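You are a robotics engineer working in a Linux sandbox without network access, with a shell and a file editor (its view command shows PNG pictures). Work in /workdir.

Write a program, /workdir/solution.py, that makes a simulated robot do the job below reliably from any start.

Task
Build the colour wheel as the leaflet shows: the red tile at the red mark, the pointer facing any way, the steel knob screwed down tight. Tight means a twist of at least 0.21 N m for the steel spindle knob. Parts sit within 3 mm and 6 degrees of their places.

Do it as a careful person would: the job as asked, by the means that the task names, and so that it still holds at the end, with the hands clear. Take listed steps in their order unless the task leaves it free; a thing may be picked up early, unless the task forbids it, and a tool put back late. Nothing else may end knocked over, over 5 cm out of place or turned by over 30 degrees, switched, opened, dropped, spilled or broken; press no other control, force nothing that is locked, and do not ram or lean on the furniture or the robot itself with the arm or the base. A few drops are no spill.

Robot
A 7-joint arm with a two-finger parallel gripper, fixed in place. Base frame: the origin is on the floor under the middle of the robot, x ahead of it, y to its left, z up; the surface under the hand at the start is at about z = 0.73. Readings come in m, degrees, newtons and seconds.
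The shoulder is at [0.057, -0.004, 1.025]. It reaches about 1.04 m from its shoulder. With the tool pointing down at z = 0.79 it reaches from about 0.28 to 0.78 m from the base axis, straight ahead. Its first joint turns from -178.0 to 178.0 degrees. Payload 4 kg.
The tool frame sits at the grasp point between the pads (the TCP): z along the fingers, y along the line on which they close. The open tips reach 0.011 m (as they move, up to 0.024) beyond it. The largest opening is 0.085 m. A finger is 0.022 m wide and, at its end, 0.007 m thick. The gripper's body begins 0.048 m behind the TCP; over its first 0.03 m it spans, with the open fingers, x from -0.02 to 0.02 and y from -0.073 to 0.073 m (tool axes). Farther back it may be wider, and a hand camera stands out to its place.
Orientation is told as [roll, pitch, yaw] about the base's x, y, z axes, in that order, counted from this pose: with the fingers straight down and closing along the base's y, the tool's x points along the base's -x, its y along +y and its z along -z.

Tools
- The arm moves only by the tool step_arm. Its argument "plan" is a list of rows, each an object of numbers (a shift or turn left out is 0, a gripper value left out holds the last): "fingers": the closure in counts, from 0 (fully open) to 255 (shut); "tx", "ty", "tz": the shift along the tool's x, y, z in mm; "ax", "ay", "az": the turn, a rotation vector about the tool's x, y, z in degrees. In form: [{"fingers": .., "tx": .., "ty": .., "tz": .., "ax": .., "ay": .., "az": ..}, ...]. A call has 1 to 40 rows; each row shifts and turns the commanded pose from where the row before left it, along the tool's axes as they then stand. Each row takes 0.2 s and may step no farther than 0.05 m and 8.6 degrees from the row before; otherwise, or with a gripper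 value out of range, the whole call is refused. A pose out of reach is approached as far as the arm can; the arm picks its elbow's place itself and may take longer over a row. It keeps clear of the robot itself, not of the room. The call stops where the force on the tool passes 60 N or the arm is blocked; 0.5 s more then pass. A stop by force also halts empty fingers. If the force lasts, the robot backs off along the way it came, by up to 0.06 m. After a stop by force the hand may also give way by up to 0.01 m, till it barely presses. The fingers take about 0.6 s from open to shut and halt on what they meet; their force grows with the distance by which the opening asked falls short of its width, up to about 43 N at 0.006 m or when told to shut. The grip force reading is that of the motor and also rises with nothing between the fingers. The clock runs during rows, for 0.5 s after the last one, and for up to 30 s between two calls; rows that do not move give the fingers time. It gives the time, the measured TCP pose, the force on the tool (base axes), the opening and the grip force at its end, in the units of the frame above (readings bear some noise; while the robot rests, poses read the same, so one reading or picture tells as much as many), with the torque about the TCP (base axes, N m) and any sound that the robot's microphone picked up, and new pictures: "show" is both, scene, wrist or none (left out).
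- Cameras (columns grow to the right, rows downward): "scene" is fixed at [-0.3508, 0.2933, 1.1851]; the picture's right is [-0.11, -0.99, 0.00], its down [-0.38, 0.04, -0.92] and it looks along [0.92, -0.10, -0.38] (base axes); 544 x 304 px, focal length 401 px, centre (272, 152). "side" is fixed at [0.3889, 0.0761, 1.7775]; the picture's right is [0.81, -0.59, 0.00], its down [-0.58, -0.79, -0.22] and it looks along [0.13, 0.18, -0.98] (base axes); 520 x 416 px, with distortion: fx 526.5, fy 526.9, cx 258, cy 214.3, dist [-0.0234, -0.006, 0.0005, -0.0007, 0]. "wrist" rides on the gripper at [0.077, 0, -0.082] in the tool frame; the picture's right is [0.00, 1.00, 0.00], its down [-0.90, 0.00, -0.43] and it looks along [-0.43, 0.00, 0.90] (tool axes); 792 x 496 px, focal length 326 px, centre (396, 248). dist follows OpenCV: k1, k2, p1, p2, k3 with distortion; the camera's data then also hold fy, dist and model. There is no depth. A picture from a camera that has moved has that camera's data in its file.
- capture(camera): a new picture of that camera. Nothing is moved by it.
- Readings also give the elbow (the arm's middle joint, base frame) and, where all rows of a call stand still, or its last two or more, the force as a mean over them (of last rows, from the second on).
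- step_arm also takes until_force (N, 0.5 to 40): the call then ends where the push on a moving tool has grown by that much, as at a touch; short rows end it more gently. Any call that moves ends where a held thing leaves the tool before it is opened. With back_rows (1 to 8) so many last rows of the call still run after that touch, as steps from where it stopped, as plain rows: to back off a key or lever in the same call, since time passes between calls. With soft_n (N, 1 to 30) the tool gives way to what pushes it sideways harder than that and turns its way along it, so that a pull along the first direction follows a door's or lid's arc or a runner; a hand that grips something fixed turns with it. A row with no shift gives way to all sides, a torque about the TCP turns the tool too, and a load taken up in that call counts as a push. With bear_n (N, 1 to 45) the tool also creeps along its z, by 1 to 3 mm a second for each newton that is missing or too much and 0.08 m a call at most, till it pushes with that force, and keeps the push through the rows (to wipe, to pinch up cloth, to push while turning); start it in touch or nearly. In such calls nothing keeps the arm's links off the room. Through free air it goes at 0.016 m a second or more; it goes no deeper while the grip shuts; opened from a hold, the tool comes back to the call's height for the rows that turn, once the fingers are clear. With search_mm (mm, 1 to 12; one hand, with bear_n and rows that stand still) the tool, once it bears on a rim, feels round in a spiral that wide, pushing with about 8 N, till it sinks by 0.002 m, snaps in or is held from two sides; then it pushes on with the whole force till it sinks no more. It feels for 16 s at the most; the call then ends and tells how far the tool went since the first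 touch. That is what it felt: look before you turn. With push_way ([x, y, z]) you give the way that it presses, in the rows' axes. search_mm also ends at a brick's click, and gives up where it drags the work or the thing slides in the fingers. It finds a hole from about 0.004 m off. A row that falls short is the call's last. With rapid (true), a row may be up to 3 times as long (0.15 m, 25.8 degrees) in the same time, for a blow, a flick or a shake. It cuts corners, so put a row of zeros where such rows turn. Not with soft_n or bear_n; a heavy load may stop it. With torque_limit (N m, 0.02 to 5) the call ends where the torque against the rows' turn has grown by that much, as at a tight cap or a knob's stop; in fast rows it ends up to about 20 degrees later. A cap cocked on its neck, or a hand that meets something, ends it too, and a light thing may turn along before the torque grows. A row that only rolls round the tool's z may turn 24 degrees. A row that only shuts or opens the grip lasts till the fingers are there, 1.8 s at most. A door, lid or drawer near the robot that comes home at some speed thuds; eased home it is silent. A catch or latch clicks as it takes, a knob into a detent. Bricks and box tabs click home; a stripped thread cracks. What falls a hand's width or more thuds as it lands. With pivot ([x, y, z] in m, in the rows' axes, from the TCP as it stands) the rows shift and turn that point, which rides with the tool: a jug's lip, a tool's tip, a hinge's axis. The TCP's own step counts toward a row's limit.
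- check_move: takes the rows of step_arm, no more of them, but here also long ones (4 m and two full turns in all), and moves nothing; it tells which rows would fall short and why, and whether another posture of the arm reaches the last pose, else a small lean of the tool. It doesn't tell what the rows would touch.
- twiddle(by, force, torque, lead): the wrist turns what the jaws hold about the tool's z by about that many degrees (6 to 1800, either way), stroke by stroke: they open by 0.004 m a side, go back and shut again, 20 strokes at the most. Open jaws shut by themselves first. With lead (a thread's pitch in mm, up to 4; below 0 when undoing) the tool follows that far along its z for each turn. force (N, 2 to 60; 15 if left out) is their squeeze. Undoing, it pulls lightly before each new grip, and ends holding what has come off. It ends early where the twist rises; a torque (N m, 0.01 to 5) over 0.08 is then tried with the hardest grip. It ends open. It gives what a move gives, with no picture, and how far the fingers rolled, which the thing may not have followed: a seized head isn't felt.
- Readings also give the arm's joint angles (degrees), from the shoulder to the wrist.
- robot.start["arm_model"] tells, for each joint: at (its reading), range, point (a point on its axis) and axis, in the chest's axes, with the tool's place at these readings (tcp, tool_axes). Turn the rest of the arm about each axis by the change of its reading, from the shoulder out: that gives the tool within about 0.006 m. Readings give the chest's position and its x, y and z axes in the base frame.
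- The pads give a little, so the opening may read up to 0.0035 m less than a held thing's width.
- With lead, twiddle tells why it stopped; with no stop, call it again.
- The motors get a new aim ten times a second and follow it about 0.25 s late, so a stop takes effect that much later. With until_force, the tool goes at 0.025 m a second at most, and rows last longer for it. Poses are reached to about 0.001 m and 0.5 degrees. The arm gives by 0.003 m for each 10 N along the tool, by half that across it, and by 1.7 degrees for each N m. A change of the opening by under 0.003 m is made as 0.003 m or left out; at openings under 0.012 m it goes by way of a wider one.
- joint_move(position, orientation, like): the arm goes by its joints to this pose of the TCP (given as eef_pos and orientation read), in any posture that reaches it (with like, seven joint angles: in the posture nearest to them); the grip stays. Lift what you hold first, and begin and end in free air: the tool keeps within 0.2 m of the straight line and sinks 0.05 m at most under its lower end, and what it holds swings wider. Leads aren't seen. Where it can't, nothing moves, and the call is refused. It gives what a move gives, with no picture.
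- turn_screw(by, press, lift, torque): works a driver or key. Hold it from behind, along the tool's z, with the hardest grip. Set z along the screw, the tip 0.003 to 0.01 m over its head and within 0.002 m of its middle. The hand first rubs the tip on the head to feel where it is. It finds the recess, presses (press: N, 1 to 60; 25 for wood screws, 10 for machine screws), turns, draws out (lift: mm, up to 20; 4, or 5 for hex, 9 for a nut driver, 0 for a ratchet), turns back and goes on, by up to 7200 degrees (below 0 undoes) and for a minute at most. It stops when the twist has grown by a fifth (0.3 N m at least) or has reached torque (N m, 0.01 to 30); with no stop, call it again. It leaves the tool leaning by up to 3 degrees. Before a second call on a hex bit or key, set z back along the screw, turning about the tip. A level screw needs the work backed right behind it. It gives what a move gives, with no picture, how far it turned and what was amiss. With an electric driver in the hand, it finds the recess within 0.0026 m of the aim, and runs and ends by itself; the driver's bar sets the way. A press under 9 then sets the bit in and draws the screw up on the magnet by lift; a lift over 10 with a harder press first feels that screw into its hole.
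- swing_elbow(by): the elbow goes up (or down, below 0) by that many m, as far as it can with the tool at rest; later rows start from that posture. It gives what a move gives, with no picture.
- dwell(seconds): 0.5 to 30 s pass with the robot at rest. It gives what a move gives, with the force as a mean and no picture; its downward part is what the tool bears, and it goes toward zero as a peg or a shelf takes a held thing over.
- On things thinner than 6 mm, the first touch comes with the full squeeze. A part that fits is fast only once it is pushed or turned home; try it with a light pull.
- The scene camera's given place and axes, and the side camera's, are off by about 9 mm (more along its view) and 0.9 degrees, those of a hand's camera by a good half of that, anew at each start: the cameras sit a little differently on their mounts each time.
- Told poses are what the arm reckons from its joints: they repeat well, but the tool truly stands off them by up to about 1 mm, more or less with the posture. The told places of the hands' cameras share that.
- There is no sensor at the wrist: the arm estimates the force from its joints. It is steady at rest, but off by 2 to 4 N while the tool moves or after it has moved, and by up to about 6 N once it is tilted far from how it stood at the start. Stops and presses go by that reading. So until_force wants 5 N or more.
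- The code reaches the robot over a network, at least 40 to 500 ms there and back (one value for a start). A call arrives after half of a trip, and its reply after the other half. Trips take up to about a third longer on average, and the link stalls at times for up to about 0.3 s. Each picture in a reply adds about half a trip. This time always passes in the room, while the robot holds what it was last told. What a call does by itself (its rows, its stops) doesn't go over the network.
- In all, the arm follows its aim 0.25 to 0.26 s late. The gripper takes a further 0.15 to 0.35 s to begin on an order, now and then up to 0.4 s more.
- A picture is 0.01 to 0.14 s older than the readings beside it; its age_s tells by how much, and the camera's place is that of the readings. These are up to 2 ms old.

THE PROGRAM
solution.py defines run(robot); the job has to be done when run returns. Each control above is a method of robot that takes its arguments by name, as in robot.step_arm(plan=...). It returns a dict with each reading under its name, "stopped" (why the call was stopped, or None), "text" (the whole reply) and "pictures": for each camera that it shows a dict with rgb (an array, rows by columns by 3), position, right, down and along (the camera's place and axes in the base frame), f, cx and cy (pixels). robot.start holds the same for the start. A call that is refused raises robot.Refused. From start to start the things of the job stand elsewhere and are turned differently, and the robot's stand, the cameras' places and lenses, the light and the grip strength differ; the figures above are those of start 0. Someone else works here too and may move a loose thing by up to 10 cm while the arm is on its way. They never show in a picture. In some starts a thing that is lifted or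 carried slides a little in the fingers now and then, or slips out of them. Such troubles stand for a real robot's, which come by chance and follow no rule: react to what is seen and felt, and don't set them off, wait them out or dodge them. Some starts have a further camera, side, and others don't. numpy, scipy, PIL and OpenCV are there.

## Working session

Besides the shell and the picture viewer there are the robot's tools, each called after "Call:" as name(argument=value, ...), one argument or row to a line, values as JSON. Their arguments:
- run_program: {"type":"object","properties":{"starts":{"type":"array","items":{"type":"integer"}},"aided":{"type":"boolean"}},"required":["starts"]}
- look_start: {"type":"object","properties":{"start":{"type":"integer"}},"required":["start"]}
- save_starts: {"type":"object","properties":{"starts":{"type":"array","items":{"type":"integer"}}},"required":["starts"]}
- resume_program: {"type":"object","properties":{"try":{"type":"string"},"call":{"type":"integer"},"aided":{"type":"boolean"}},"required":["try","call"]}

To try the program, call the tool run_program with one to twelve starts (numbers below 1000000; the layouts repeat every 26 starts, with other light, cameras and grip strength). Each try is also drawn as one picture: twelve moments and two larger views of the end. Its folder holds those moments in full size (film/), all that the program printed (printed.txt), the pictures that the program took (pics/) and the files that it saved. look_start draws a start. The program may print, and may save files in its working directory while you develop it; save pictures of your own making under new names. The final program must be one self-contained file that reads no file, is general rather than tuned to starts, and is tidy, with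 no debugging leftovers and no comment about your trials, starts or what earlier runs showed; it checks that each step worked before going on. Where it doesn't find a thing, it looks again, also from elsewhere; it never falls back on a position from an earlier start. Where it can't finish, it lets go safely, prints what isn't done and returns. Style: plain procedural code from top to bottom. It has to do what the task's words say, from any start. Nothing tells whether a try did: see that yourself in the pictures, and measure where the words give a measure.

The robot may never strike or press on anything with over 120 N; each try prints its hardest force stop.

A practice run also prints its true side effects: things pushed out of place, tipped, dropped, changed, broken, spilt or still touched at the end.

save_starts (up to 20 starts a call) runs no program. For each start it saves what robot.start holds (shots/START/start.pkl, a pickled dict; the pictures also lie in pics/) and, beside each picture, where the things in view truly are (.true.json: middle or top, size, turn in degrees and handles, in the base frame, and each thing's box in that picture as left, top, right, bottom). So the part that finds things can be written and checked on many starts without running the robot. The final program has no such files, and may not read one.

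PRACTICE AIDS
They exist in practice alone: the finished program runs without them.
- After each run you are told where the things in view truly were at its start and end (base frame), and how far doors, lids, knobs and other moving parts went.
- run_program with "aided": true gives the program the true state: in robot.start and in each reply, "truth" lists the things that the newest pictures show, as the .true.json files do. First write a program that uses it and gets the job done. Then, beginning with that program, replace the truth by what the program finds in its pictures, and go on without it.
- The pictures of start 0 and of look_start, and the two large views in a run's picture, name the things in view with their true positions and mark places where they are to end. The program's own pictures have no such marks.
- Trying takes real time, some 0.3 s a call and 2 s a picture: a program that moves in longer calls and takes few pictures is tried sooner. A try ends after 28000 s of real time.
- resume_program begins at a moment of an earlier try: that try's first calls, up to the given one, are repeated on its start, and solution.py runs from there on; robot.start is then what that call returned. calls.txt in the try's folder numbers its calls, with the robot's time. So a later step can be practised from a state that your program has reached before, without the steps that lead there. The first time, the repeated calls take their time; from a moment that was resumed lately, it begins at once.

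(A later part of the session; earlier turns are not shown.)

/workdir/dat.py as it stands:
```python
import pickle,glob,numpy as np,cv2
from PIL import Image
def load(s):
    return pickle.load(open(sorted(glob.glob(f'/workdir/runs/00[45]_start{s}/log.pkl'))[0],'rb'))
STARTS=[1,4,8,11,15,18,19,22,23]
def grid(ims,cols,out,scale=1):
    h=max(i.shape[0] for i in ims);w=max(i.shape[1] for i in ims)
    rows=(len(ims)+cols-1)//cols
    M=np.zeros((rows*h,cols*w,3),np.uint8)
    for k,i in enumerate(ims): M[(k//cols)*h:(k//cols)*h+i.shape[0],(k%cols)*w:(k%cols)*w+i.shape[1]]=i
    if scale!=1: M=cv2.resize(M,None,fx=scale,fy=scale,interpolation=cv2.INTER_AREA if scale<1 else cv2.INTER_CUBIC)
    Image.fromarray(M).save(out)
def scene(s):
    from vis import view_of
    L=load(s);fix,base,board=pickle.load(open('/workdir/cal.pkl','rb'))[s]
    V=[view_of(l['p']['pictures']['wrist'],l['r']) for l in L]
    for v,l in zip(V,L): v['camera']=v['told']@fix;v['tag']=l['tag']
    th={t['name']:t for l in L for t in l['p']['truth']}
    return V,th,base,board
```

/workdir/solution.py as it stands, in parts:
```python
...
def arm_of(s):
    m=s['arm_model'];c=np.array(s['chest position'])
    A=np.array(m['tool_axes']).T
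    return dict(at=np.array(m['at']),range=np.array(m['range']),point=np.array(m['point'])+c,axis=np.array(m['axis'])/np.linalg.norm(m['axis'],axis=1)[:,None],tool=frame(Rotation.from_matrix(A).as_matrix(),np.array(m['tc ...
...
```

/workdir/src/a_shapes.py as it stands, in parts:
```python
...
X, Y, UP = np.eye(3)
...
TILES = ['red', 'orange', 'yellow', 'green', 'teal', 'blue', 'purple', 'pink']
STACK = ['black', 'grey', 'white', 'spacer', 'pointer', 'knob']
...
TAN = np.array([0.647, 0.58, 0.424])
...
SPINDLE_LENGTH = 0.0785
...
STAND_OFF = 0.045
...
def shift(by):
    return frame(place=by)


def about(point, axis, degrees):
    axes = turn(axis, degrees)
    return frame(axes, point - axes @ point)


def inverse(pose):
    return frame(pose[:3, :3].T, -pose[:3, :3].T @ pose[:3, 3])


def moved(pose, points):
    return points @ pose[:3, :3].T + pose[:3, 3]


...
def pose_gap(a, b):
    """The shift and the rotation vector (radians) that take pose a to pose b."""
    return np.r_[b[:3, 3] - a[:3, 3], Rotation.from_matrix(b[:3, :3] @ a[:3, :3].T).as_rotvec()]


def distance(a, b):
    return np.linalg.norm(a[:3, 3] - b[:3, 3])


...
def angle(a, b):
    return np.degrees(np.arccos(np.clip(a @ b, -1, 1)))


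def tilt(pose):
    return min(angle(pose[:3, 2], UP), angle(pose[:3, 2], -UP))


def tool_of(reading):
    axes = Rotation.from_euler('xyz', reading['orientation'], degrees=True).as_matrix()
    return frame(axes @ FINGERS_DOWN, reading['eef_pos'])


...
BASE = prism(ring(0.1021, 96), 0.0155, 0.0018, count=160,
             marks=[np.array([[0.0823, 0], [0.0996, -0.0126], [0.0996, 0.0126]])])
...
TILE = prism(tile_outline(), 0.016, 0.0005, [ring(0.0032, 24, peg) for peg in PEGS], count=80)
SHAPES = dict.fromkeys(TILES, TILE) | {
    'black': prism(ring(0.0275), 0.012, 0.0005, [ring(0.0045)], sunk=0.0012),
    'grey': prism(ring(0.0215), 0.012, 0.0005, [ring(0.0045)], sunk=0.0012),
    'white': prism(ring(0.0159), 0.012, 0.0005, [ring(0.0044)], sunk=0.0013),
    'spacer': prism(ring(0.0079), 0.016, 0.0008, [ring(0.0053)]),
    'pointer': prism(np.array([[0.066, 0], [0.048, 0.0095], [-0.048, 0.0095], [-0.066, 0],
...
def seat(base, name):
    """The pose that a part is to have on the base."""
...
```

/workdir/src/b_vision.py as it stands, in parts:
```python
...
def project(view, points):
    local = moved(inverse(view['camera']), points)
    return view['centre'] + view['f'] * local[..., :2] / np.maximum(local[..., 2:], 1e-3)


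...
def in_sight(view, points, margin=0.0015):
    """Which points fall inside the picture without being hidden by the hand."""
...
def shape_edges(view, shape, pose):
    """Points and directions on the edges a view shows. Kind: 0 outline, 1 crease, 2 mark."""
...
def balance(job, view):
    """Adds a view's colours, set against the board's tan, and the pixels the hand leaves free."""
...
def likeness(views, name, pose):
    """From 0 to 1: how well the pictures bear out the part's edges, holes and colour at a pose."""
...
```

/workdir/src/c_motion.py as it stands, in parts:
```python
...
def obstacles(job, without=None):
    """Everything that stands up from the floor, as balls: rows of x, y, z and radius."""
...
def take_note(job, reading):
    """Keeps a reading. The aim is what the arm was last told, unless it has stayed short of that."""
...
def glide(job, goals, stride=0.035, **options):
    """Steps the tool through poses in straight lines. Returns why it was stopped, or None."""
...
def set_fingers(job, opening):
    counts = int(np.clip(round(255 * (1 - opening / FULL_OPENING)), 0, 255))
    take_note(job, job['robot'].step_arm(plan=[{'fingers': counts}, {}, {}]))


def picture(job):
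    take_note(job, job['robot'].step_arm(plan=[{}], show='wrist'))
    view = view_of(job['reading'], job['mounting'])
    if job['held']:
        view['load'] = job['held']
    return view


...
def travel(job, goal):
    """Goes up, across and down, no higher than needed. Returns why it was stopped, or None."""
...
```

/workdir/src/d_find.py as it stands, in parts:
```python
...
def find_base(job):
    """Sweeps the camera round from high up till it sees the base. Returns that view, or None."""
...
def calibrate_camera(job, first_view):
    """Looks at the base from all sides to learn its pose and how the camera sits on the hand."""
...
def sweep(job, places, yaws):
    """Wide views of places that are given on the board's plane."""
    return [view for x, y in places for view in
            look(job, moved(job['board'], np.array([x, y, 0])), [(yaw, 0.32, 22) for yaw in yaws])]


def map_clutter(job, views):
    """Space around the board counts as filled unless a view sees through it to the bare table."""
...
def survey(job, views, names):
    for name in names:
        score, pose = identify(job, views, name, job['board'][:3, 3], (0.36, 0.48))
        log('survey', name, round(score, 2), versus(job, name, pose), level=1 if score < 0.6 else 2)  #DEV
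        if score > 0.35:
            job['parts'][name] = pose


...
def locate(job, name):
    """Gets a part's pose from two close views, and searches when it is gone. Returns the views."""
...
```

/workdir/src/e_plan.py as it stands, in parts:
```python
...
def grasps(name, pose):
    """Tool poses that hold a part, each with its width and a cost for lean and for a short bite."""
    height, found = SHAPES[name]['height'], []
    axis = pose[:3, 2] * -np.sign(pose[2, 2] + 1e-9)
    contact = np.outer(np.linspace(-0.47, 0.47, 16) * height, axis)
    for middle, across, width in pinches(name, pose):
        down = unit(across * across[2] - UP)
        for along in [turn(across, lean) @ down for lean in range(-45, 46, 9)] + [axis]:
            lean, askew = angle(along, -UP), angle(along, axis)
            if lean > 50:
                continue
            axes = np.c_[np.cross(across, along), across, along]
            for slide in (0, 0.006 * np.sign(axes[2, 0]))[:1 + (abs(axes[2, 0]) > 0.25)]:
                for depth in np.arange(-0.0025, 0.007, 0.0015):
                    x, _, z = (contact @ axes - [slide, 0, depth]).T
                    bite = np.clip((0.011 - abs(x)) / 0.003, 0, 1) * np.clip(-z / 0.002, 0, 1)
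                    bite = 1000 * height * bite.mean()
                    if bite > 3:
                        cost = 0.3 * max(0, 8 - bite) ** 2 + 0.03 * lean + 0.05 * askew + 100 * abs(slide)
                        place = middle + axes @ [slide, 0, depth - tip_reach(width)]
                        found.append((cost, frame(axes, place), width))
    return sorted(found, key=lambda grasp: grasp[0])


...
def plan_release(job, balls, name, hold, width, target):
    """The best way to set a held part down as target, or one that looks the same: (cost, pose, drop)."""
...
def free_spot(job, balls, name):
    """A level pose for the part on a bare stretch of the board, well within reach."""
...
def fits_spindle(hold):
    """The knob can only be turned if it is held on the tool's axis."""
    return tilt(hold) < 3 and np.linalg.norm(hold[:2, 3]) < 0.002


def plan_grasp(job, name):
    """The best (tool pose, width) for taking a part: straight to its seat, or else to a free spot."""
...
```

```bash
cd /workdir; python - <<'E'
s=open('/workdir/src/e_plan.py').read()
s=s.replace("cost = 0.3 * max(0, 8 - bite) ** 2 + 0.03 * lean + 0.05 * askew + 100 * abs(slide)",
"cost = 0.3 * max(0, 8 - bite) ** 2 + 0.03 * lean + 0.05 * askew + 100 * abs(slide)\n                        cost += 6 * (name in TILES and width > 0.05)")
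open('/workdir/src/e_plan.py','w').write(s)
E
cat > src/f_work.py <<'E'
# ---------------------------------------------------------------- handling the parts

def pick(job, name):
    """Takes a part from where it was last seen. Tells whether it is in the fingers."""
    grasp = plan_grasp(job, name)
    if grasp is None:
        return False
    log(' grasp', name, job['why'], level=2)  #DEV
    tool, width = grasp
    pose = job['parts'][name]
    hold = inverse(tool) @ pose
    set_fingers(job, width + 0.012)
    travel(job, tool @ shift(-UP * STAND_OFF))
    view = picture(job)
    balance(job, view)
    pose = fit([view], SHAPES[name], pose, [5, 4, 3, 2, 2], [0.001, 0.001, 0.0001, 0.002, 0.002, 0.01])
    log(' pre', name, round(likeness([view], name, pose), 2), mm(pose_gap(job['parts'][name], pose)), level=2)  #DEV
    if likeness([view], name, pose) < 0.45:
        return False
    job['parts'][name], tool = pose, pose @ inverse(hold)
    glide(job, [tool @ shift(-UP * 0.028)])
    if not glide(job, [tool], stride=0.003, until_force=8):
        set_fingers(job, 0)
        log(' grip', name, job['reading']['width'], job['reading']['ft_force'], level=2)  #DEV
        if -0.005 < job['reading']['width'] - width < 0.003:
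            job['held'], job['hold'], job['held_width'] = name, hold, width
            glide(job, [shift(UP * 0.018) @ job['aim']], stride=0.01)
            return job['held'] is not None
        set_fingers(job, width + 0.012)
    glide(job, [job['aim'] @ shift(-UP * STAND_OFF)])
    return False


def check_hold(job):
    """Takes a picture and finds in it how the part sits in the fingers. Returns the view."""
    view = picture(job)
    balance(job, view)
    if job['held']:
        name, hold = job['held'], job['hold']
        own = [dict(view, camera=inverse(view['tool']) @ view['camera'], tool=np.eye(4))]
        doubt = np.array([0.0004, 0.0002, 0.0004, 0.003, 0.01, 0.003])
        kept = fit(own, SHAPES[name], hold, [4, 3, 2, 2], doubt)
        slid = [fit(own, SHAPES[name], about(hold[:3, 3], Y, tip) @ shift([x, 0, z]) @ hold,
                    [9, 7, 5, 4, 3, 2, 2], doubt * [8, 1, 8, 1, 15, 1])
                for x, z in ((0, 0), (0, 0.006), (0.006, 0), (-0.006, 0)) for tip in (0, -15, 15)]
        slid = max(slid, key=lambda pose: likeness(own, name, pose))
        job['hold'] = slid if likeness(own, name, slid) > likeness(own, name, kept) + 0.05 else kept
        log(' hold', name, round(likeness(own, name, kept), 2), mm(pose_gap(hold, kept)), round(likeness(own, name, slid), 2), mm(pose_gap(hold, slid)), level=2 if job['hold'] is kept else 1)  #DEV
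    return view


def let_go(job):
    """Opens the fingers a little and takes them up and away."""
    name, job['held'] = job['held'], None
    if name:
        job['parts'][name] = job['tool'] @ job['hold']
        set_fingers(job, job['held_width'] + 0.006)
    glide(job, [shift(UP * 0.035) @ job['aim']], stride=0.012)


def park(job):
    """Sets the held part down flat on a free spot of the board."""
    name, balls = job['held'], obstacles(job)
    spot = free_spot(job, balls, name)
    _, pose, drop = plan_release(job, balls, name, job['hold'], job['held_width'], spot)
    if pose is None:
        pose, drop = job['parts'][name], 0.001
    log(' park', name, np.round(pose[:3, 3], 3), drop)  #DEV
    travel(job, shift(UP * 0.03) @ pose @ inverse(job['hold']))
    check_hold(job)
    if job['held']:
        glide(job, [shift(UP * (drop + 0.0005)) @ pose @ inverse(job['hold'])], stride=0.002, until_force=6)
    let_go(job)


def entry_height(job, name):
    """How far above its seat a part first meets the spindle, or the tiles beside it."""
    if name in TILES:
        return TILE['height']
    return SPINDLE_LENGTH - sum(SHAPES[other]['height'] for other in STACK[:STACK.index(name)])


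def put_on(job, name):
    """Lowers the held part onto its pegs or the spindle and lets go. Tells whether it went on."""
    entry = entry_height(job, name)
    for attempt in range(5):
        planned = job['hold']
        cost, pose, drop = plan_release(job, obstacles(job), name, planned, job['held_width'], seat(job['base'], name))
        if cost > 15 or name == 'knob' and not fits_spindle(planned):
            return False
        travel(job, shift(UP * (entry + 0.014)) @ pose @ inverse(planned))
        view = check_hold(job)
        if not job['held']:
            return False
        if distance(planned, job['hold']) > 0.002 or angle(planned[:3, 2], job['hold'][:3, 2]) > 3:
            continue
        base = fit([view], BASE, job['base'], [4, 3, 2, 2], [0.0003, 0.0003, 0.0001] + [1e-4] * 3)
        log(' base', name, mm(pose_gap(job['base'], base))[:3], 'drop', drop, level=2)  #DEV
        tool = base @ inverse(job['base']) @ pose @ inverse(job['hold'])
        glide(job, [shift(UP * (entry + 0.004)) @ tool])
        if name == 'knob':
            return screw_on(job, tool)
        stopped = (glide(job, [shift(UP * max(drop, entry - 0.008)) @ tool], stride=0.001, until_force=6)
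                   or glide(job, [shift(UP * drop) @ tool], stride=0.003, until_force=8))
        short = job['tool'][2, 3] - tool[2, 3]
        log(' insert', name, stopped, 'short', round(short * 1000, 1), job['reading']['ft_force'], level=1 if stopped else 2)  #DEV
        if not job['held']:
            return False
        if short < max(drop + 0.002, entry - 0.008):
            let_go(job)
            job['parts'][name] = pose
            return True
        glide(job, [shift(UP * (entry + 0.014 - short)) @ job['aim']], stride=0.01)
    return False


def screw_on(job, tool):
    robot = job['robot']
    entry = entry_height(job, 'knob')
    stopped = glide(job, [shift(UP * (entry - 0.006)) @ tool], stride=0.001, until_force=5)
    log(' knob', stopped, (job['tool'][2, 3] - tool[2, 3]) * 1000, job['reading']['ft_force'])  #DEV
    for by in (360, 720, 1800, 1800, 1800):
        reading = robot.twiddle(by=by, force=15, torque=0.3, lead=1.25)
        log(reading['text'], (reading['eef_pos'][2] - tool[2, 3]) * 1000)  #DEV
        job['held'] = None
        take_note(job, reading)
        if reading['stopped']:
            break
    job['parts']['knob'] = seat(job['base'], 'knob')
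    let_go(job)
    return True


def in_place(job, name):
    pose, target = job['parts'][name], seat(job['base'], name)
    turned = angle(pose[:3, 1], target[:3, 1]) if name in TILES else 0
    return distance(pose, target) < 0.003 and tilt(pose) < 5 and turned < 5


def install(job, name):
    """Brings one part to its place, looking again after every try. Tells whether it is there."""
    for attempt in range(10):
        if locate(job, name) is None:
            return False
        if in_place(job, name):
            log('DONE', name, attempt, mm(pose_gap(seat(job['base'], name), job['parts'][name]))[:3], level=1 if attempt > 1 else 2)  #DEV
            job['done'].append(name)
            return True
        if pick(job, name) and not put_on(job, name) and job['held']:
            park(job)
    return False


def run(robot):
    start = robot.start
    job = dict(robot=robot, arm=arm_of(start), reading=start, tool=tool_of(start), aim=tool_of(start),
               mounting=np.eye(4), tan=TAN, clutter=np.empty((0, 3)), parts={}, done=[], held=None)
    view = find_base(job)
    if view is None:
        print('Not done: the base of the colour wheel was not found.')
        return
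    views = calibrate_camera(job, view)
    views += sweep(job, [(0, -0.22), (0, 0.22)], (-45, -150, -315))
    survey(job, views, TILES + STACK)
    map_clutter(job, views)
    keep(job, views, 'survey')  #DEV
    for name in TILES + STACK:
        if not install(job, name):
            print('Not done:', ', '.join(other for other in TILES + STACK if other not in job['done']))
            break
    glide(job, [shift(UP * 0.05) @ job['aim']])
E
cat > dev_tail.py <<'E'


# ---- development harness
import pickle, time, traceback
_run = run
_LOG = []
_TRUTH = {}
def _key(n): return {'brass': 'spacer', 'steel': 'knob', 'wooden': 'pointer'}.get(n.split()[0], n.split()[0])
def log(*a, level=1):
    _LOG.append(f"{level} [{_STATE['calls']}] " + ' '.join(map(str, a)))
def mm(gap): return np.round(gap * np.repeat([1000, 57.3], 3), 1)
def versus(job, name, pose):
    if pose is None: return 'none'
    t = _TRUTH.get(name)
    if t is None: return f'at {np.round(pose[:3, 3], 3)} tilt {tilt(pose):.0f}'
    return f"err {np.round((pose[:3, 3] - t['centre']) * 1000, 1)} tilt {tilt(pose):.0f}/{t['tilt']}"
def keep(job, views, tag):
    _STATE['kept'][tag] = ({k: v for k, v in job.items() if k not in ('robot', 'reading')}, [v['number'] for v in views])
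_STATE = dict(calls=0, kept={}, shots=[])
class _Robot:
    def __init__(s, robot): s.r = robot; s.start = robot.start; s.Refused = robot.Refused
    def __getattr__(s, name):
        def call(**k):
            _STATE['calls'] += 1
            r = getattr(s.r, name)(**k)
            for t in r.get('truth') or []: _TRUTH[_key(t['name'])] = t
            if r.get('pictures'):
                _STATE['shots'].append({k: v for k, v in r.items() if k != 'pictures'} | dict(call=_STATE['calls'], pictures={c: {k: v for k, v in p.items() if k != 'rgb'} | dict(jpg=cv2.imencode('.png', p['rgb'])[1]) for c, p in r['pictures'].items()}))
            if r.get('stopped') or 'hear' in r['text'] or 'sound' in r['text']: log('   text', name, r['text'][:400].replace('\n', ' '), level=2)
            return r
        return call
_view_of = view_of
def view_of(reading, mounting):
    return _view_of(reading, mounting) | dict(number=len(_STATE['shots']) - 1)
def run(robot):
    np.set_printoptions(suppress=True, linewidth=170)
    t0 = time.process_time()
    try:
        _run(_Robot(robot))
    except Exception:
        log(traceback.format_exc(), level=0)
        print('CRASH')
    log('cpu', round(time.process_time() - t0), 'pictures', len(_STATE['shots']))
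    open('dev.log', 'w').write('\n'.join(_LOG) + '\n')
    pickle.dump(_STATE, open('dev.pkl', 'wb'))
E
cat > build.sh <<'E'
#!/bin/bash
cd /workdir
if [ "$1" = final ]; then cat src/*.py | grep -v '#DEV' > solution.py; else cat src/*.py dev_tail.py > solution.py; fi
python -m py_compile solution.py && wc -l solution.py
E
chmod +x build.sh; tail -c 50 src/a_shapes.py | xxd | tail -2; echo >> src/a_shapes.py; ./build.sh
```

```text
1184 solution.pybash: xxd: command not found
```

Call:
run_program(
  starts=[7],
  aided=true,
)

```text
start 7: the program ran to its end; ended at 1809 s after 460 calls; force stops 0; side effects: none; picture: runs/007_start7/film.png
truly, at the start (base frame, m): red wheel tile middle [0.322, 0.569, 0.747], turned 158.0 degrees; orange wheel tile middle [0.633, 0.282, 0.747], turned 146.0 degrees; yellow wheel tile middle [0.288, 0.426, 0.747], turned 50.0 degrees; green wheel tile middle [0.547, 0.063, 0.747], turned -90.0 degrees; teal wheel tile middle [0.672, 0.212, 0.747], turned 42.0 degrees; blue wheel tile middle [0.129, 0.407, 0.747], turned 99.0 degrees; purple wheel tile middle [0.597, 0.138, 0.747], turned 49.0 degrees; pink wheel tile middle [0.385, 0.499, 0.747], turned -138.0 degrees; black tone disc middle [0.263, 0.504, 0.745], turned 50.0 degrees; grey tone disc middle [0.567, 0.207, 0.745], turned -72.0 degrees; white tone disc middle [0.247, 0.31, 0.745], turned 53.0 degrees; brass spacer middle [0.516, 0.159, 0.747], turned 47.0 degrees; wooden pointer middle [0.334, 0.221, 0.75], turned -45.0 degrees; steel spindle knob middle [0.435, 0.142, 0.747], turned -80.0 degrees
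truly, at the end (base frame, m): red wheel tile middle [0.494, 0.38, 0.763], turned -45.0 degrees; orange wheel tile middle [0.514, 0.332, 0.763], turned -90.0 degrees; yellow wheel tile middle [0.494, 0.284, 0.763], turned -135.0 degrees; green wheel tile middle [0.446, 0.264, 0.763], turned -180.0 degrees; teal wheel tile middle [0.397, 0.284, 0.763], turned 135.0 degrees; blue wheel tile middle [0.378, 0.332, 0.763], turned 90.0 degrees; purple wheel tile middle [0.397, 0.38, 0.763], turned 45.0 degrees; pink wheel tile middle [0.445, 0.4, 0.763], turned 1.0 degrees; black tone disc middle [0.445, 0.332, 0.761], turned 53.0 degrees; grey tone disc middle [0.446, 0.332, 0.773], turned 14.0 degrees; white tone disc middle [0.446, 0.332, 0.785], turned -123.0 degrees; brass spacer middle [0.445, 0.332, 0.799], turned 166.0 degrees; wooden pointer middle [0.446, 0.332, 0.811], turned 75.0 degrees; steel spindle knob middle [0.446, 0.332, 0.824], turned -9.0 degrees; colour wheel base middle [0.446, 0.332, 0.786], turned -45.0 degrees; colour wheel board middle [0.424, 0.311, 0.738], turned -45.0 degrees
```

```bash
cd /workdir; grep -v 'travel level' runs/007_start7/dev.log | cut -c1-260 | awk 'NR<=45 || /knob|^1|spacer|black/' ; cat runs/007_start7/printed.txt | tail -5
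```

```text
2 [35] survey red 0.87 err [-0.5  0.3  0.2] tilt 0/0
2 [35] survey orange 0.81 err [-0.   0.4  0.2] tilt 0/0
2 [35] survey yellow 0.91 err [ 0.7 -0.8  0.1] tilt 0/0
2 [35] survey green 0.9 err [ 0.3 -0.9  0.1] tilt 0/0
2 [35] survey teal 0.89 err [-0.   0.3  0.1] tilt 0/0
2 [35] survey blue 0.94 err [ 0.3 -1.7  0.1] tilt 0/0
2 [35] survey purple 0.92 err [ 1.  -0.4  0.1] tilt 0/0
2 [35] survey pink 0.88 err [ 0.4 -0.4  0.2] tilt 0/0
2 [35] survey black 0.74 err [-0.4 -1.1  0.7] tilt 4/0
2 [35] survey grey 0.77 err [ 0.6 -0.7  0.2] tilt 0/0
2 [35] survey white 0.88 err [ 0.7 -1.4  0.2] tilt 0/0
2 [35] survey spacer 0.82 err [ 0.3 -1.5  0.2] tilt 0/0
2 [35] survey pointer 0.93 err [ 0.4 -1.5  0.8] tilt 0/0
2 [35] survey knob 0.76 err [ 0.  -0.9  0.2] tilt 0/0
2 [41]  locate red 0.84 err [-0.2 -0.4  0.1] tilt 0/0
2 [41]  grasp red cost 2.1+0.6 lean 18 w 44 hold [ 0.   0.  21.7]
2 [44]  pre red 0.85 [ 0.4  0.1  0.   0.   0.  -0.1]
2 [47]  grip red 0.044 [-1.3, -0.8, 0.1]
2 [50]  hold red 0.78 [-0.8  0.  -0.5  0.  -0.1  0. ] 0.8 [-1.4  0.1  0.1  0.  -0.3  0. ]
2 [50]  base red [-0.1 -0.   0.1] drop 0
2 [53]  insert red None short 0.4 [-2.4, 2.3, 4.6]
2 [61]  locate red 0.81 err [ 0.3 -1.3 -0. ] tilt 0/0
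2 [61] DONE red 1 [ 0.6 -0.6 -0. ]
2 [67]  locate orange 0.83 err [-0.2 -0.6  0.1] tilt 0/0
2 [67]  grasp orange cost 2.1+0.6 lean 18 w 44 hold [-0.  -0.  21.7]
2 [70]  pre orange 0.85 [ 0.5 -0.1  0.   0.   0.   0.1]
2 [73]  grip orange 0.044 [-0.2, -0.4, -0.6]
1 [76]  hold orange 0.24 [-0.   0.  -0.1  0.  -0.   0. ] 0.72 [-1.1  0.3 -1.   0.   0.8  0. ]
2 [76]  base orange [-0.   0.1  0. ] drop 0
2 [79]  insert orange None short 1.0 [-2.0, -0.6, 3.1]
2 [87]  locate orange 0.82 err [ 0.2 -0.9 -0.1] tilt 0/0
2 [87] DONE orange 1 [ 0.3 -1.2 -0.1]
2 [92]  locate yellow 0.82 err [ 0.8 -0.9  0.1] tilt 0/0
2 [92]  grasp yellow cost 1.2+3.1 lean 9 w 44 hold [ 0.  -0.  21.7]
1 [94]   rebase None [ 2.  -0.4 -0.5  0.3  0.2  0.1] [0.5, 1.9, -0.1]
2 [96]  pre yellow 0.83 [-0.3 -0.1  0.   0.  -0.  -0.1]
1 [98]   rebase None [ 1.5  0.5 -1.6 -0.   0.2  0.3] [0.2, 2.0, 1.3]
2 [99]  grip yellow 0.044 [-0.7, 2.7, 1.0]
2 [103]  hold yellow 0.48 [-0.3  0.1 -0.3  0.  -0.2  0. ] 0.52 [-0.1  0.1 -0.7  0.  -0.1 -0. ]
2 [103]  base yellow [-0.   0.1  0.1] drop 0
2 [106]  insert yellow None short 1.2 [-0.6, 3.4, 0.8]
1 [107]   rebase None [-0.4 -2.2  1.   0.   0.  -0.1] [1.3, 0.5, -2.0]
2 [114]  locate yellow 0.83 err [ 0.8 -0.7 -0.1] tilt 0/0
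2 [114] DONE yellow 1 [-0.5 -0.9 -0.1]
2 [120]  locate green 0.85 err [-0.  -0.7  0.1] tilt 0/0
1 [129]  hold green 0.21 [ 0.1  0.1 -0.1  0.  -0.  -0. ] 0.54 [-0.7  0.1  5.1  0.  -3.3 -0.1]
1 [131]  hold green 0.54 [-0.2 -0.  -0.3  0.  -0.1 -0.1] 0.62 [ 0.1  0.1 -0.9  0.   0.5 -0.1]
1 [133]   rebase stopped in row 13: the force on the tool changed by as much as was asked; the commanded pose now lies on the row's line, as far along as the tool got [-0.1 -0.7  3.3  0.  -0.1  0.1] [0.9, 2.2, 0.6]
1 [133]  insert green stopped in row 13: the force on the tool changed by as much as was asked; the commanded pose now lies on the row's line, as far along as the tool got short 11.3 [0.9, 2.2, 0.6]
1 [138]   rebase stopped in row 12: the force on the tool changed by as much as was asked; the commanded pose now lies on the row's line, as far along as the tool got [ 0.1 -0.8  3.7 -0.   0.3 -0.2] [-0.6, 1.8, 1.7]
1 [138]  insert green stopped in row 12: the force on the tool changed by as much as was asked; the commanded pose now lies on the row's line, as far along as the tool got short 11.7 [-0.6, 1.8, 1.7]
1 [143]   rebase stopped in row 12: the force on the tool changed by as much as was asked; the commanded pose now lies on the row's line, as far along as the tool got [ 0.   0.   3.8 -0.  -0.3  0.1] [1.2, 1.3, 2.6]
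1 [143]  insert green stopped in row 12: the force on the tool changed by as much as was asked; the commanded pose now lies on the row's line, as far along as the tool got short 11.8 [1.2, 1.3, 2.6]
1 [148]   rebase stopped in row 13: the force on the tool changed by as much as was asked; the commanded pose now lies on the row's line, as far along as the tool got [ 0.4 -0.   3.9  0.2  0.1 -0. ] [2.1, 1.7, 0.7]
1 [148]  insert green stopped in row 13: the force on the tool changed by as much as was asked; the commanded pose now lies on the row's line, as far along as the tool got short 11.9 [2.1, 1.7, 0.7]
1 [149]  park green [0.521 0.057 0.747] 0
1 [151]  hold green 0.5 [ 0.  -0.1 -0.2 -0.   0.1  0. ] 0.67 [ 1.5 -0.1 -1.7  0.   0.5 -0. ]
1 [159]   rebase None [ 0.8  0.4  2.1 -0.1  0.2 -0.1] [0.2, -0.1, -1.2]
1 [161]   rebase None [ 0.3 -0.7  2.2 -0.1  0.1 -0. ] [2.6, 2.1, 0.2]
1 [172]   rebase None [-0.2  0.5 -2.2 -0.2  0.   0. ] [1.1, 1.9, 0.6]
1 [181] DONE green 2 [-0.3 -0.8 -0. ]
1 [183]   rebase None [-0.6  1.5  1.4 -0.1 -0.  -0.2] [0.9, 1.6, 1.0]
1 [212]   rebase None [-2.9  0.1  0.1 -0.1  0.2  0.2] [-0.4, 2.1, -1.2]
1 [213]   rebase None [-4.1  0.1 -0.1  0.2 -0.1  0.3] [0.5, 0.8, -0.5]
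1 [236]   rebase None [-1.6  1.2 -0.6 -0.   0.1 -0.1] [-0.3, 2.2, 1.4]
1 [263]   rebase None [-0.6  1.8 -1.4 -0.   0.1  0. ] [0.0, 0.8, 1.3]
1 [278]  hold pink 0.65 [-0.4  0.2 -0.4  0.  -0.  -0. ] 0.72 [-0.3  0.2 -1.1 -0.  -0.3 -0.1]
1 [287]   rebase None [-1.5  0.1 -1.3  0.3 -0.  -0.2] [1.9, 1.1, -0.3]
1 [288]   rebase None [-2.3  1.3 -1.8  0.3 -0.1  0. ] [-0.2, 2.1, -0.5]
2 [295]  locate black 0.71 err [-0.1 -1.6 -0.4] tilt 4/0
2 [295]  grasp black cost 1.2+3.5 lean 0 w 55 hold [ 0.   0.  18.3]
2 [298]  pre black 0.46 [-0.3 -0.5  0.  -0.   0.  -0. ]
1 [301]   rebase None [-1.5  0.8  1.5  0.  -0.1 -0.3] [-0.5, 0.4, 2.3]
2 [301]  grip black 0.056 [-0.5, 0.4, 2.3]
2 [304]  hold black 0.41 [-0.   0.1 -0.1 -0.  -0.   0. ] 0.44 [ 0.4  0.   2.4  0.  -9.5  0. ]
2 [304]  base black [0.3 0.2 0.1] drop 0.01
1 [306]   rebase stopped in row 8: the force on the tool changed by as much as was asked; the commanded pose now lies on the row's line, as far along as the tool got [ 1.   0.3  7.  -0.  -0.2 -0.2] [0.1, 1.4, -0.2]
1 [306]  insert black stopped in row 8: the force on the tool changed by as much as was asked; the commanded pose now lies on the row's line, as far along as the tool got short 77.5 [0.1, 1.4, -0.2]
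1 [309]  hold black 0.37 [-0.   0.  -0.2  0.  -0.2 -0. ] 0.72 [ 1.3 -0.2 -0.3  0.  -3.4  0. ]
2 [311]  hold black 0.66 [ 0.1  0.2  0.1 -0.  -0.1  0. ] 0.67 [ 0.   0.2  0.2 -0.  -0.6  0. ]
2 [311]  base black [0.2 0.3 0.1] drop 0.013
2 [314]  insert black None short 12.6 [0.6, -0.3, -0.1]
1 [322]  locate black 0.66 err [-0.1 -0.9  0. ] tilt 4/0
2 [322] DONE black 1 [-1.1 -0.9  0.1]
1 [323]   rebase None [-1.2  2.8 -0.8 -0.   0.4  0.3] [1.1, 1.4, 0.2]
1 [326]   rebase None [ 0.4 -2.  -0.6  0.1 -0.2 -0. ] [1.5, 1.2, -0.7]
1 [336]  hold grey 0.31 [-0.3  0.1 -0.1  0.  -0.   0. ] 0.37 [-0.7  0.1 -0.3 -0.  -0.9 -0. ]
1 [345]   rebase None [ 1.3  2.1  0.8 -0.2  0.4 -0.2] [0.4, 0.8, 0.9]
1 [346]   rebase None [-0.1  3.   0.3 -0.2 -0.1  0.1] [-1.2, 1.1, -0.2]
1 [347]  locate grey 0.63 err [ 0.2 -0.8 -0.1] tilt 4/0
1 [352]   rebase None [-1.9  0.8  1.   0.2  0.   0.1] [-0.1, 1.1, 0.6]
1 [364]  hold white 0.19 [-0.2  0.1 -0.1  0.   0.  -0. ] 0.28 [-1.3  0.2  0.3  0.  -2.6  0. ]
1 [366]   rebase stopped in row 12: the force on the tool changed by as much as was asked; the commanded pose now lies on the row's line, as far along as the tool got [ 0.5 -0.3  5.   0.2  0.3 -0.2] [0.6, 1.9, -0.5]
1 [366]  insert white stopped in row 12: the force on the tool changed by as much as was asked; the commanded pose now lies on the row's line, as far along as the tool got short 51.5 [0.6, 1.9, -0.5]
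1 [372]   rebase stopped in row 8: the force on the tool changed by as much as was asked; the commanded pose now lies on the row's line, as far along as the tool got [ 0.3  0.3 32.5 -0.5 -0.2  0.4] [0.7, 0.5, 0.8]
1 [372]  insert white stopped in row 8: the force on the tool changed by as much as was asked; the commanded pose now lies on the row's line, as far along as the tool got short 32.5 [0.7, 0.5, 0.8]
1 [379]   rebase None [-0.9  2.2  0.7  0.1  0.1 -0.3] [-1.7, 1.6, 0.6]
1 [380]  locate white 0.69 err [ 0.4 -1.2 -0.6] tilt 4/0
1 [383]   rebase None [-0.5  1.8 -1.  -0.1  0.  -0.2] [0.5, 2.4, -0.3]
1 [384]   rebase None [-0.5  2.2 -1.   0.1 -0.2  0.1] [-1.0, 2.9, 0.8]
2 [385]  locate spacer 0.74 err [ 0.7 -1.1  0.1] tilt 0/0
2 [385]  grasp spacer cost 0.3+0.4 lean 0 w 16 hold [ 0.   0.  24.1]
2 [388]  pre spacer 0.7 [ 0.1 -0.4 -0.   0.  -0.   0. ]
2 [391]  grip spacer 0.0156 [0.0, 1.1, 1.1]
2 [394]  hold spacer 0.46 [-0.1 -0.  -0.1 -0.  -0.  -0. ] 0.47 [-0.7 -0.   0.5  0.   0.9 -0. ]
2 [394]  base spacer [0.5 0.1 0. ] drop 0
2 [397]  insert spacer None short 0.6 [1.9, 2.3, -0.1]
1 [404]   rebase None [-2.1  1.3  0.6 -0.3  0.   0. ] [-0.4, 0.2, -1.8]
2 [405]  locate spacer 0.72 err [ 0.9 -0.8 -1.5] tilt 0/0
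2 [405] DONE spacer 1 [-0.1 -0.7 -1.5]
1 [410]   rebase None [-1.5  1.6 -0.3  0.4 -0.  -0.2] [0.2, 3.0, 0.4]
1 [420]  hold pointer 0.54 [-0.3  0.2 -0.1  0.  -0.1  0. ] 0.75 [-1.4  0.2 -0.4  0.   0.9  0. ]
1 [430]   rebase None [-1.1  1.8  0.5 -0.4  0.   0.3] [1.7, 0.9, 0.3]
1 [435]   rebase None [-1.1  1.7 -0.8  0.4  0.2 -0.2] [-0.1, 2.9, 1.0]
2 [436]  locate knob 0.71 err [ 0.2 -0.5  0.1] tilt 0/0
2 [436]  grasp knob cost 0.3+0.0 lean 0 w 28 hold [ 0.   0.  23.5]
2 [440]  pre knob 0.63 [-0.   0.1 -0.  -0.  -0.   0. ]
2 [443]  grip knob 0.0296 [-0.4, 1.4, 0.3]
2 [446]  hold knob 0.62 [-0.2  0.1 -0.2  0.  -0.1 -0. ] 0.62 [-0.9  0.1  0.2  0.  -2.3  0. ]
2 [446]  base knob [0.1 0.2 0. ] drop 0
1 [448]  knob None 10.728089860592371 [1.3, 1.4, -0.4]
1 [449] t: 1594.4
1 [449]   rebase None [ -0.2   0.7  -1.7  -0.1  -0.2 180. ] [-0.6, -0.2, 0.9]
1 [450] t: 1653.3
1 [450]   rebase None [ 0.  -0.2 -2.5  0.1  0.2  0.5] [0.2, 0.0, -1.0]
1 [451] t: 1714.5
1 [451]   rebase None [ -0.3  -0.5  -1.2   0.2  -0.1 -60.2] [-1.2, 0.2, 0.4]
1 [452] t: 1778.0
1 [452]   rebase the twist at the wrist rose to the torque asked for [  0.2  -0.1  -2.1  -0.6  -1.7 153.1] [1.1, 0.0, 0.5]
1 [458]   rebase None [-1.6  1.4 -0.2  0.   0.1 -0.2] [0.0, 0.6, 0.6]
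2 [459]  locate knob 0.71 err [ 0.3 -0.3 -0.6] tilt 0/0
2 [459] DONE knob 1 [ 0.3 -0.3 -0.5]
1 [460] cpu 93 pictures 113
```

View /workdir/runs/007_start7/film.png

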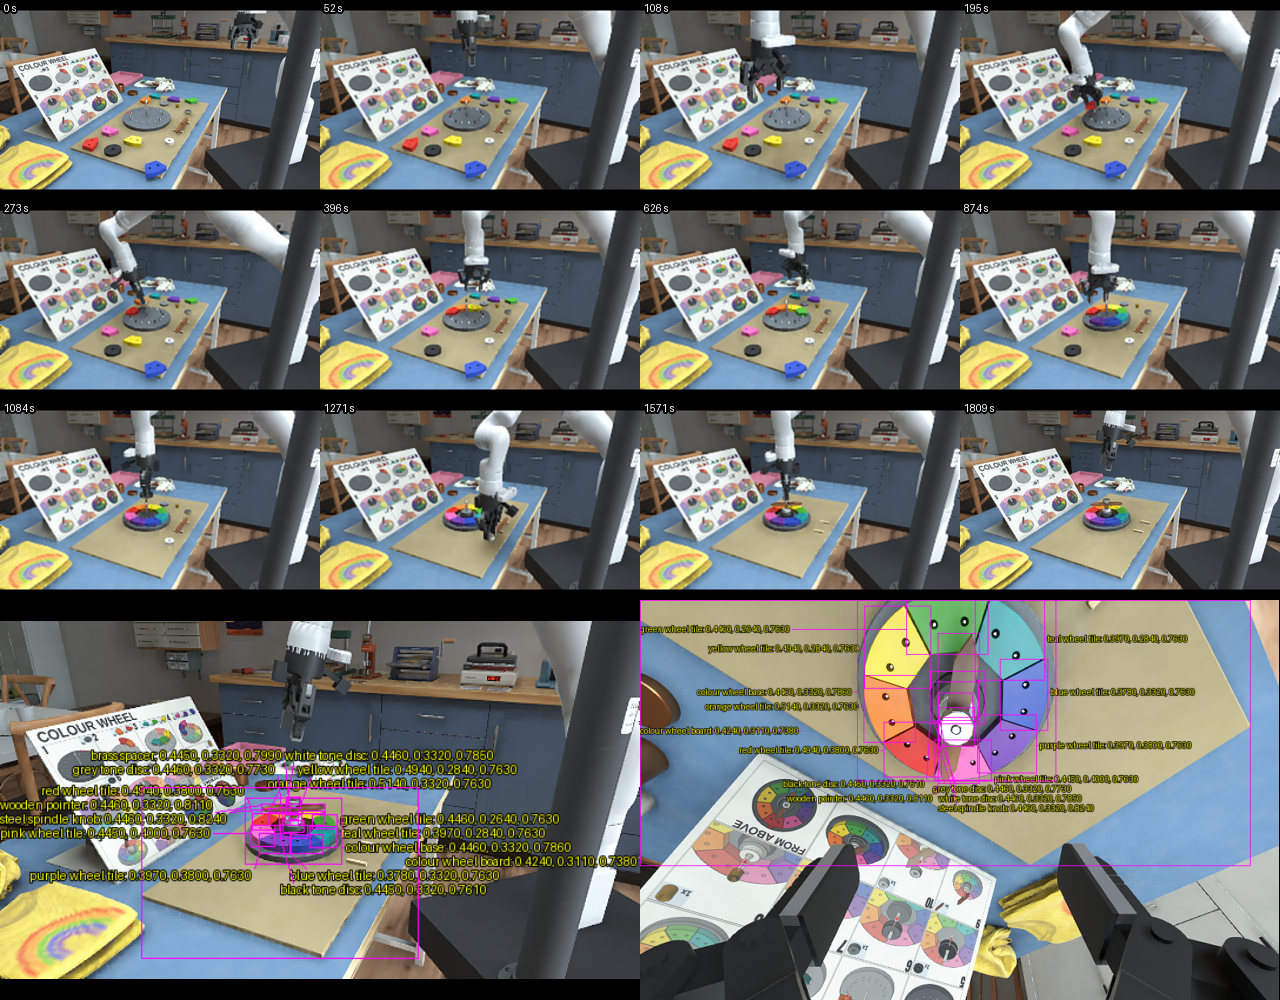

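```bash
cd /workdir; grep -A22 '\[449\] t:' runs/007_start7/dev.log | cut -c1-400 | head -30; grep -v '^[012] \[' runs/007_start7/dev.log | grep -iv 'eef_pos\|orient\|elbow\|chest\|joint\|width\|ft_force' | cut -c1-400; grep 'travel level' runs/007_start7/dev.log | awk 'NR%6==0' | cut -c1-200; ls runs/007_start7; du -sh runs/007_start7; df -h /workdir
```

```text
1 [449] t: 1594.4
eef_pos: [0.4458, 0.3331, 0.8572]
orientation: [0.0, -0.1, 77.6]
ft_force: [-0.6, -0.2, 0.9]
mean force: [-0.45, -0.26, 0.97]
wrist_torque: [0.08, -0.19, 0.15]
width: 0.0444
finger_force: 0.0
joint angles: [57.2, 39.7, 27.3, 90.0, -21.0, 55.4, -125.7]
elbow: [0.2119, 0.224, 1.347]
chest position: [-0.0001, -0.0, 1.0249]
chest axes: [[1.0, 0.0, 0.0], [0.0, 1.0, 0.0], [0.0, 0.0, 1.0]]
fingers rolled: 360.0
strokes: 3 9.82808986059236
1 [449]   rebase None [ -0.2   0.7  -1.7  -0.1  -0.2 180. ] [-0.6, -0.2, 0.9]
1 [450] t: 1653.3
eef_pos: [0.4458, 0.3329, 0.8547]
orientation: [0.2, -0.2, 78.1]
ft_force: [0.2, 0.0, -1.0]
mean force: [0.12, -0.1, -0.99]
wrist_torque: [0.05, -0.09, 0.07]
width: 0.0444
finger_force: 0.1
mean force: [-0.45, -0.26, 0.97]
wrist_torque: [0.08, -0.19, 0.15]
finger_force: 0.0
fingers rolled: 360.0
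strokes: 3 9.82808986059236
mean force: [0.12, -0.1, -0.99]
wrist_torque: [0.05, -0.09, 0.07]
finger_force: 0.1
fingers rolled: 720.0
strokes: 5 7.328089860592413
mean force: [-1.23, 0.33, 0.41]
wrist_torque: [0.12, -0.26, 0.05]
finger_force: 0.1
fingers rolled: 780.0
strokes: 5 6.128089860592434
mean force: [1.1, 0.14, 0.43]
wrist_torque: [-0.1, 0.2, 0.2]
finger_force: 0.0
fingers rolled: 553.0
strokes: 6
stopped: the twist at the wrist rose to the torque asked for 4.028089860592443
2 [19]   travel level 0.867 joints [ 60.  32.  29. 103. -22.  44.  20.] want [ 40.  30.   0. 102.  -0.  41.   0.]
2 [32]   travel level 0.956 joints [76. 39. 15. 68. -7. 78. 33.] want [69. 39.  0. 68.  2. 78. 26.]
2 [56]   travel level 0.83 joints [ 45.  40.  -3.  85.  16.  48. 119.] want [ 47.  40.   0.  85.  14.  48. 121.]
2 [82]   travel level 0.829 joints [ 46.  39.   8.  88.   7.  45. 126.] want [ 42.  39.   0.  88.  14.  46. 120.]
2 [109]   travel level 0.832 joints [ 40.  34.   1.  98.  14.  41. 119.] want [ 39.  34.   0.  97.  15.  42. 118.]
2 [130]   travel level 0.838 joints [ 74.  37.  42. 121. -36.  16.  -8.] want [ 45.  32.   0. 119.  49.  20. -89.]
2 [160]   travel level 0.923 joints [ 37.  32.  58. 110. -48.  58. -83.] want [  -4.   23.    0.  109.  -16.   42. -113.]
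2 [186]   travel level 0.873 joints [  29.   52.   31.   69.  -40.   61. -107.] want [  14.   50.    0.   68.  -12.   54. -124.]
2 [213]   travel level 0.849 joints [  81.   25.   11.  120.  -30.   31. -100.] want [  72.   25.    0.  119.  -21.   30. -109.]
2 [239]   travel level 0.848 joints [  26.   41.   28.   91.  -39.   50. -100.] want [   9.   39.    0.   91.  -15.   43. -119.]
2 [266]   travel level 0.848 joints [  62.   44.   18.   82.  -30.   51. -109.] want [  51.   43.    0.   82.  -14.   48. -121.]
2 [294]   travel level 0.847 joints [  70.   38.   13.   94.  -27.   44. -109.] want [  62.   38.    0.   93.  -15.   41. -118.]
2 [321]   travel level 0.863 joints [  47.   34.   19.  100.  -31.   44. -104.] want [  34.   33.    0.   99.  -16.   40. -117.]
2 [346]   travel level 0.875 joints [  47.   33.   18.   99.  -29.   46. -107.] want [  34.   32.    0.   99.  -15.   42. -118.]
2 [375]   travel level 0.875 joints [ 20.  38. -42.  97.  45.  54.  94.] want [ 47.  31.   0.  98.  15.  44. 119.]
2 [400]   travel level 0.882 joints [ 21.  37. -41.  96.  43.  56.  96.] want [ 47.  30.   0.  97.  14.  46. 120.]
2 [426]   travel level 0.878 joints [ 22.  35. -39.  94.  39.  57.  99.] want [ 47.  29.   0.  96.  14.  48. 120.]
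2 [454]   travel level 0.886 joints [ 22.  34. -39.  94.  38.  58. 100.] want [ 47.  28.   0.  95.  13.  50. 121.]
calls.txt
dev.log
dev.pkl
film
film.png
pics
printed.txt
solution.py
127M	runs/007_start7
Filesystem      Size  Used Avail Use% Mounted on
/dev/vda        252G  2.1G   80G   3% /
```

```bash
cd /workdir; cat > dv.py <<'E'
import pickle,glob,sys,time
from dat import grid
def log(*a,**k): print(*a)
def mm(gap): return np.round(gap * np.repeat([1000, 57.3], 3), 1)
for f in sorted(glob.glob('/workdir/src/*.py')): exec(open(f).read())
np.set_printoptions(suppress=True,linewidth=170,precision=3)
def key(n): return {'brass':'spacer','steel':'knob','wooden':'pointer'}.get(n.split()[0],n.split()[0])
def versus(job,name,pose): return '' if pose is None else f'{pose[:3,3]} {tilt(pose):.0f}'
def state(run):
    S=pickle.load(open(glob.glob(f'/workdir/runs/{run}*/dev.pkl')[0],'rb'))
    job=dict(S['kept']['survey'][0]) if 'survey' in S['kept'] else None
    return S,job
def shot(S,job,k=None,call=None):
    r=S['shots'][k] if k is not None else min(S['shots'],key=lambda s:abs(s['call']-call))
    r=dict(r,pictures={c:dict(p,rgb=cv2.imdecode(p['jpg'],1)) for c,p in r['pictures'].items()})
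    v=view_of(r,job['mounting']);v['rgb']=r['pictures']['wrist']['rgb'];v['call']=r['call'];v['truth']={key(t['name']):t for t in r.get('truth') or []}
    balance(job,v);return v
def draw(v,items,centre=None,half=90,z=3):
    c=project(v,centre if centre is not None else items[0][1][:3,3]);x0,y0=np.round(c-half).astype(int)
    im=cv2.warpAffine(v['rgb'],np.float32([[z,0,-x0*z+(z-1)/2],[0,z,-y0*z+(z-1)/2]]),(2*half*z,2*half*z),flags=cv2.INTER_CUBIC)
    for (n,P),col in zip(items,[(255,0,255),(0,255,0),(0,255,255),(255,255,0)]*5):
        pts,_,_=shape_edges(v,SHAPES[n] if isinstance(n,str) else n,P);pts=pts[in_sight(v,pts)]
        for p in (project(v,pts)-[x0,y0])*z+(z-1)/2: cv2.circle(im,tuple(int(a) for a in np.round(p*16)),16,col,-1,cv2.LINE_AA,4)
    cv2.putText(im,str(v['call']),(4,16),0,.6,(255,0,0),2)
    return im
E
cat > t16.py <<'E'
from dv import *
S,job=state('007')
ims=[]
for c in (50,76,103,129,131,151,304,336,364,394,420,446):
    v=shot(S,job,call=c);ims.append(draw(v,[],moved(v['tool'],np.array([0,0,.015])),100,2))
grid(ims,4,'v/a.png')
print(mm(pose_gap(np.eye(4),job['mounting'])))
E
python t16.py
```

```text
[-0.3  4.6  4.4  0.5  0.3 -0. ]
```

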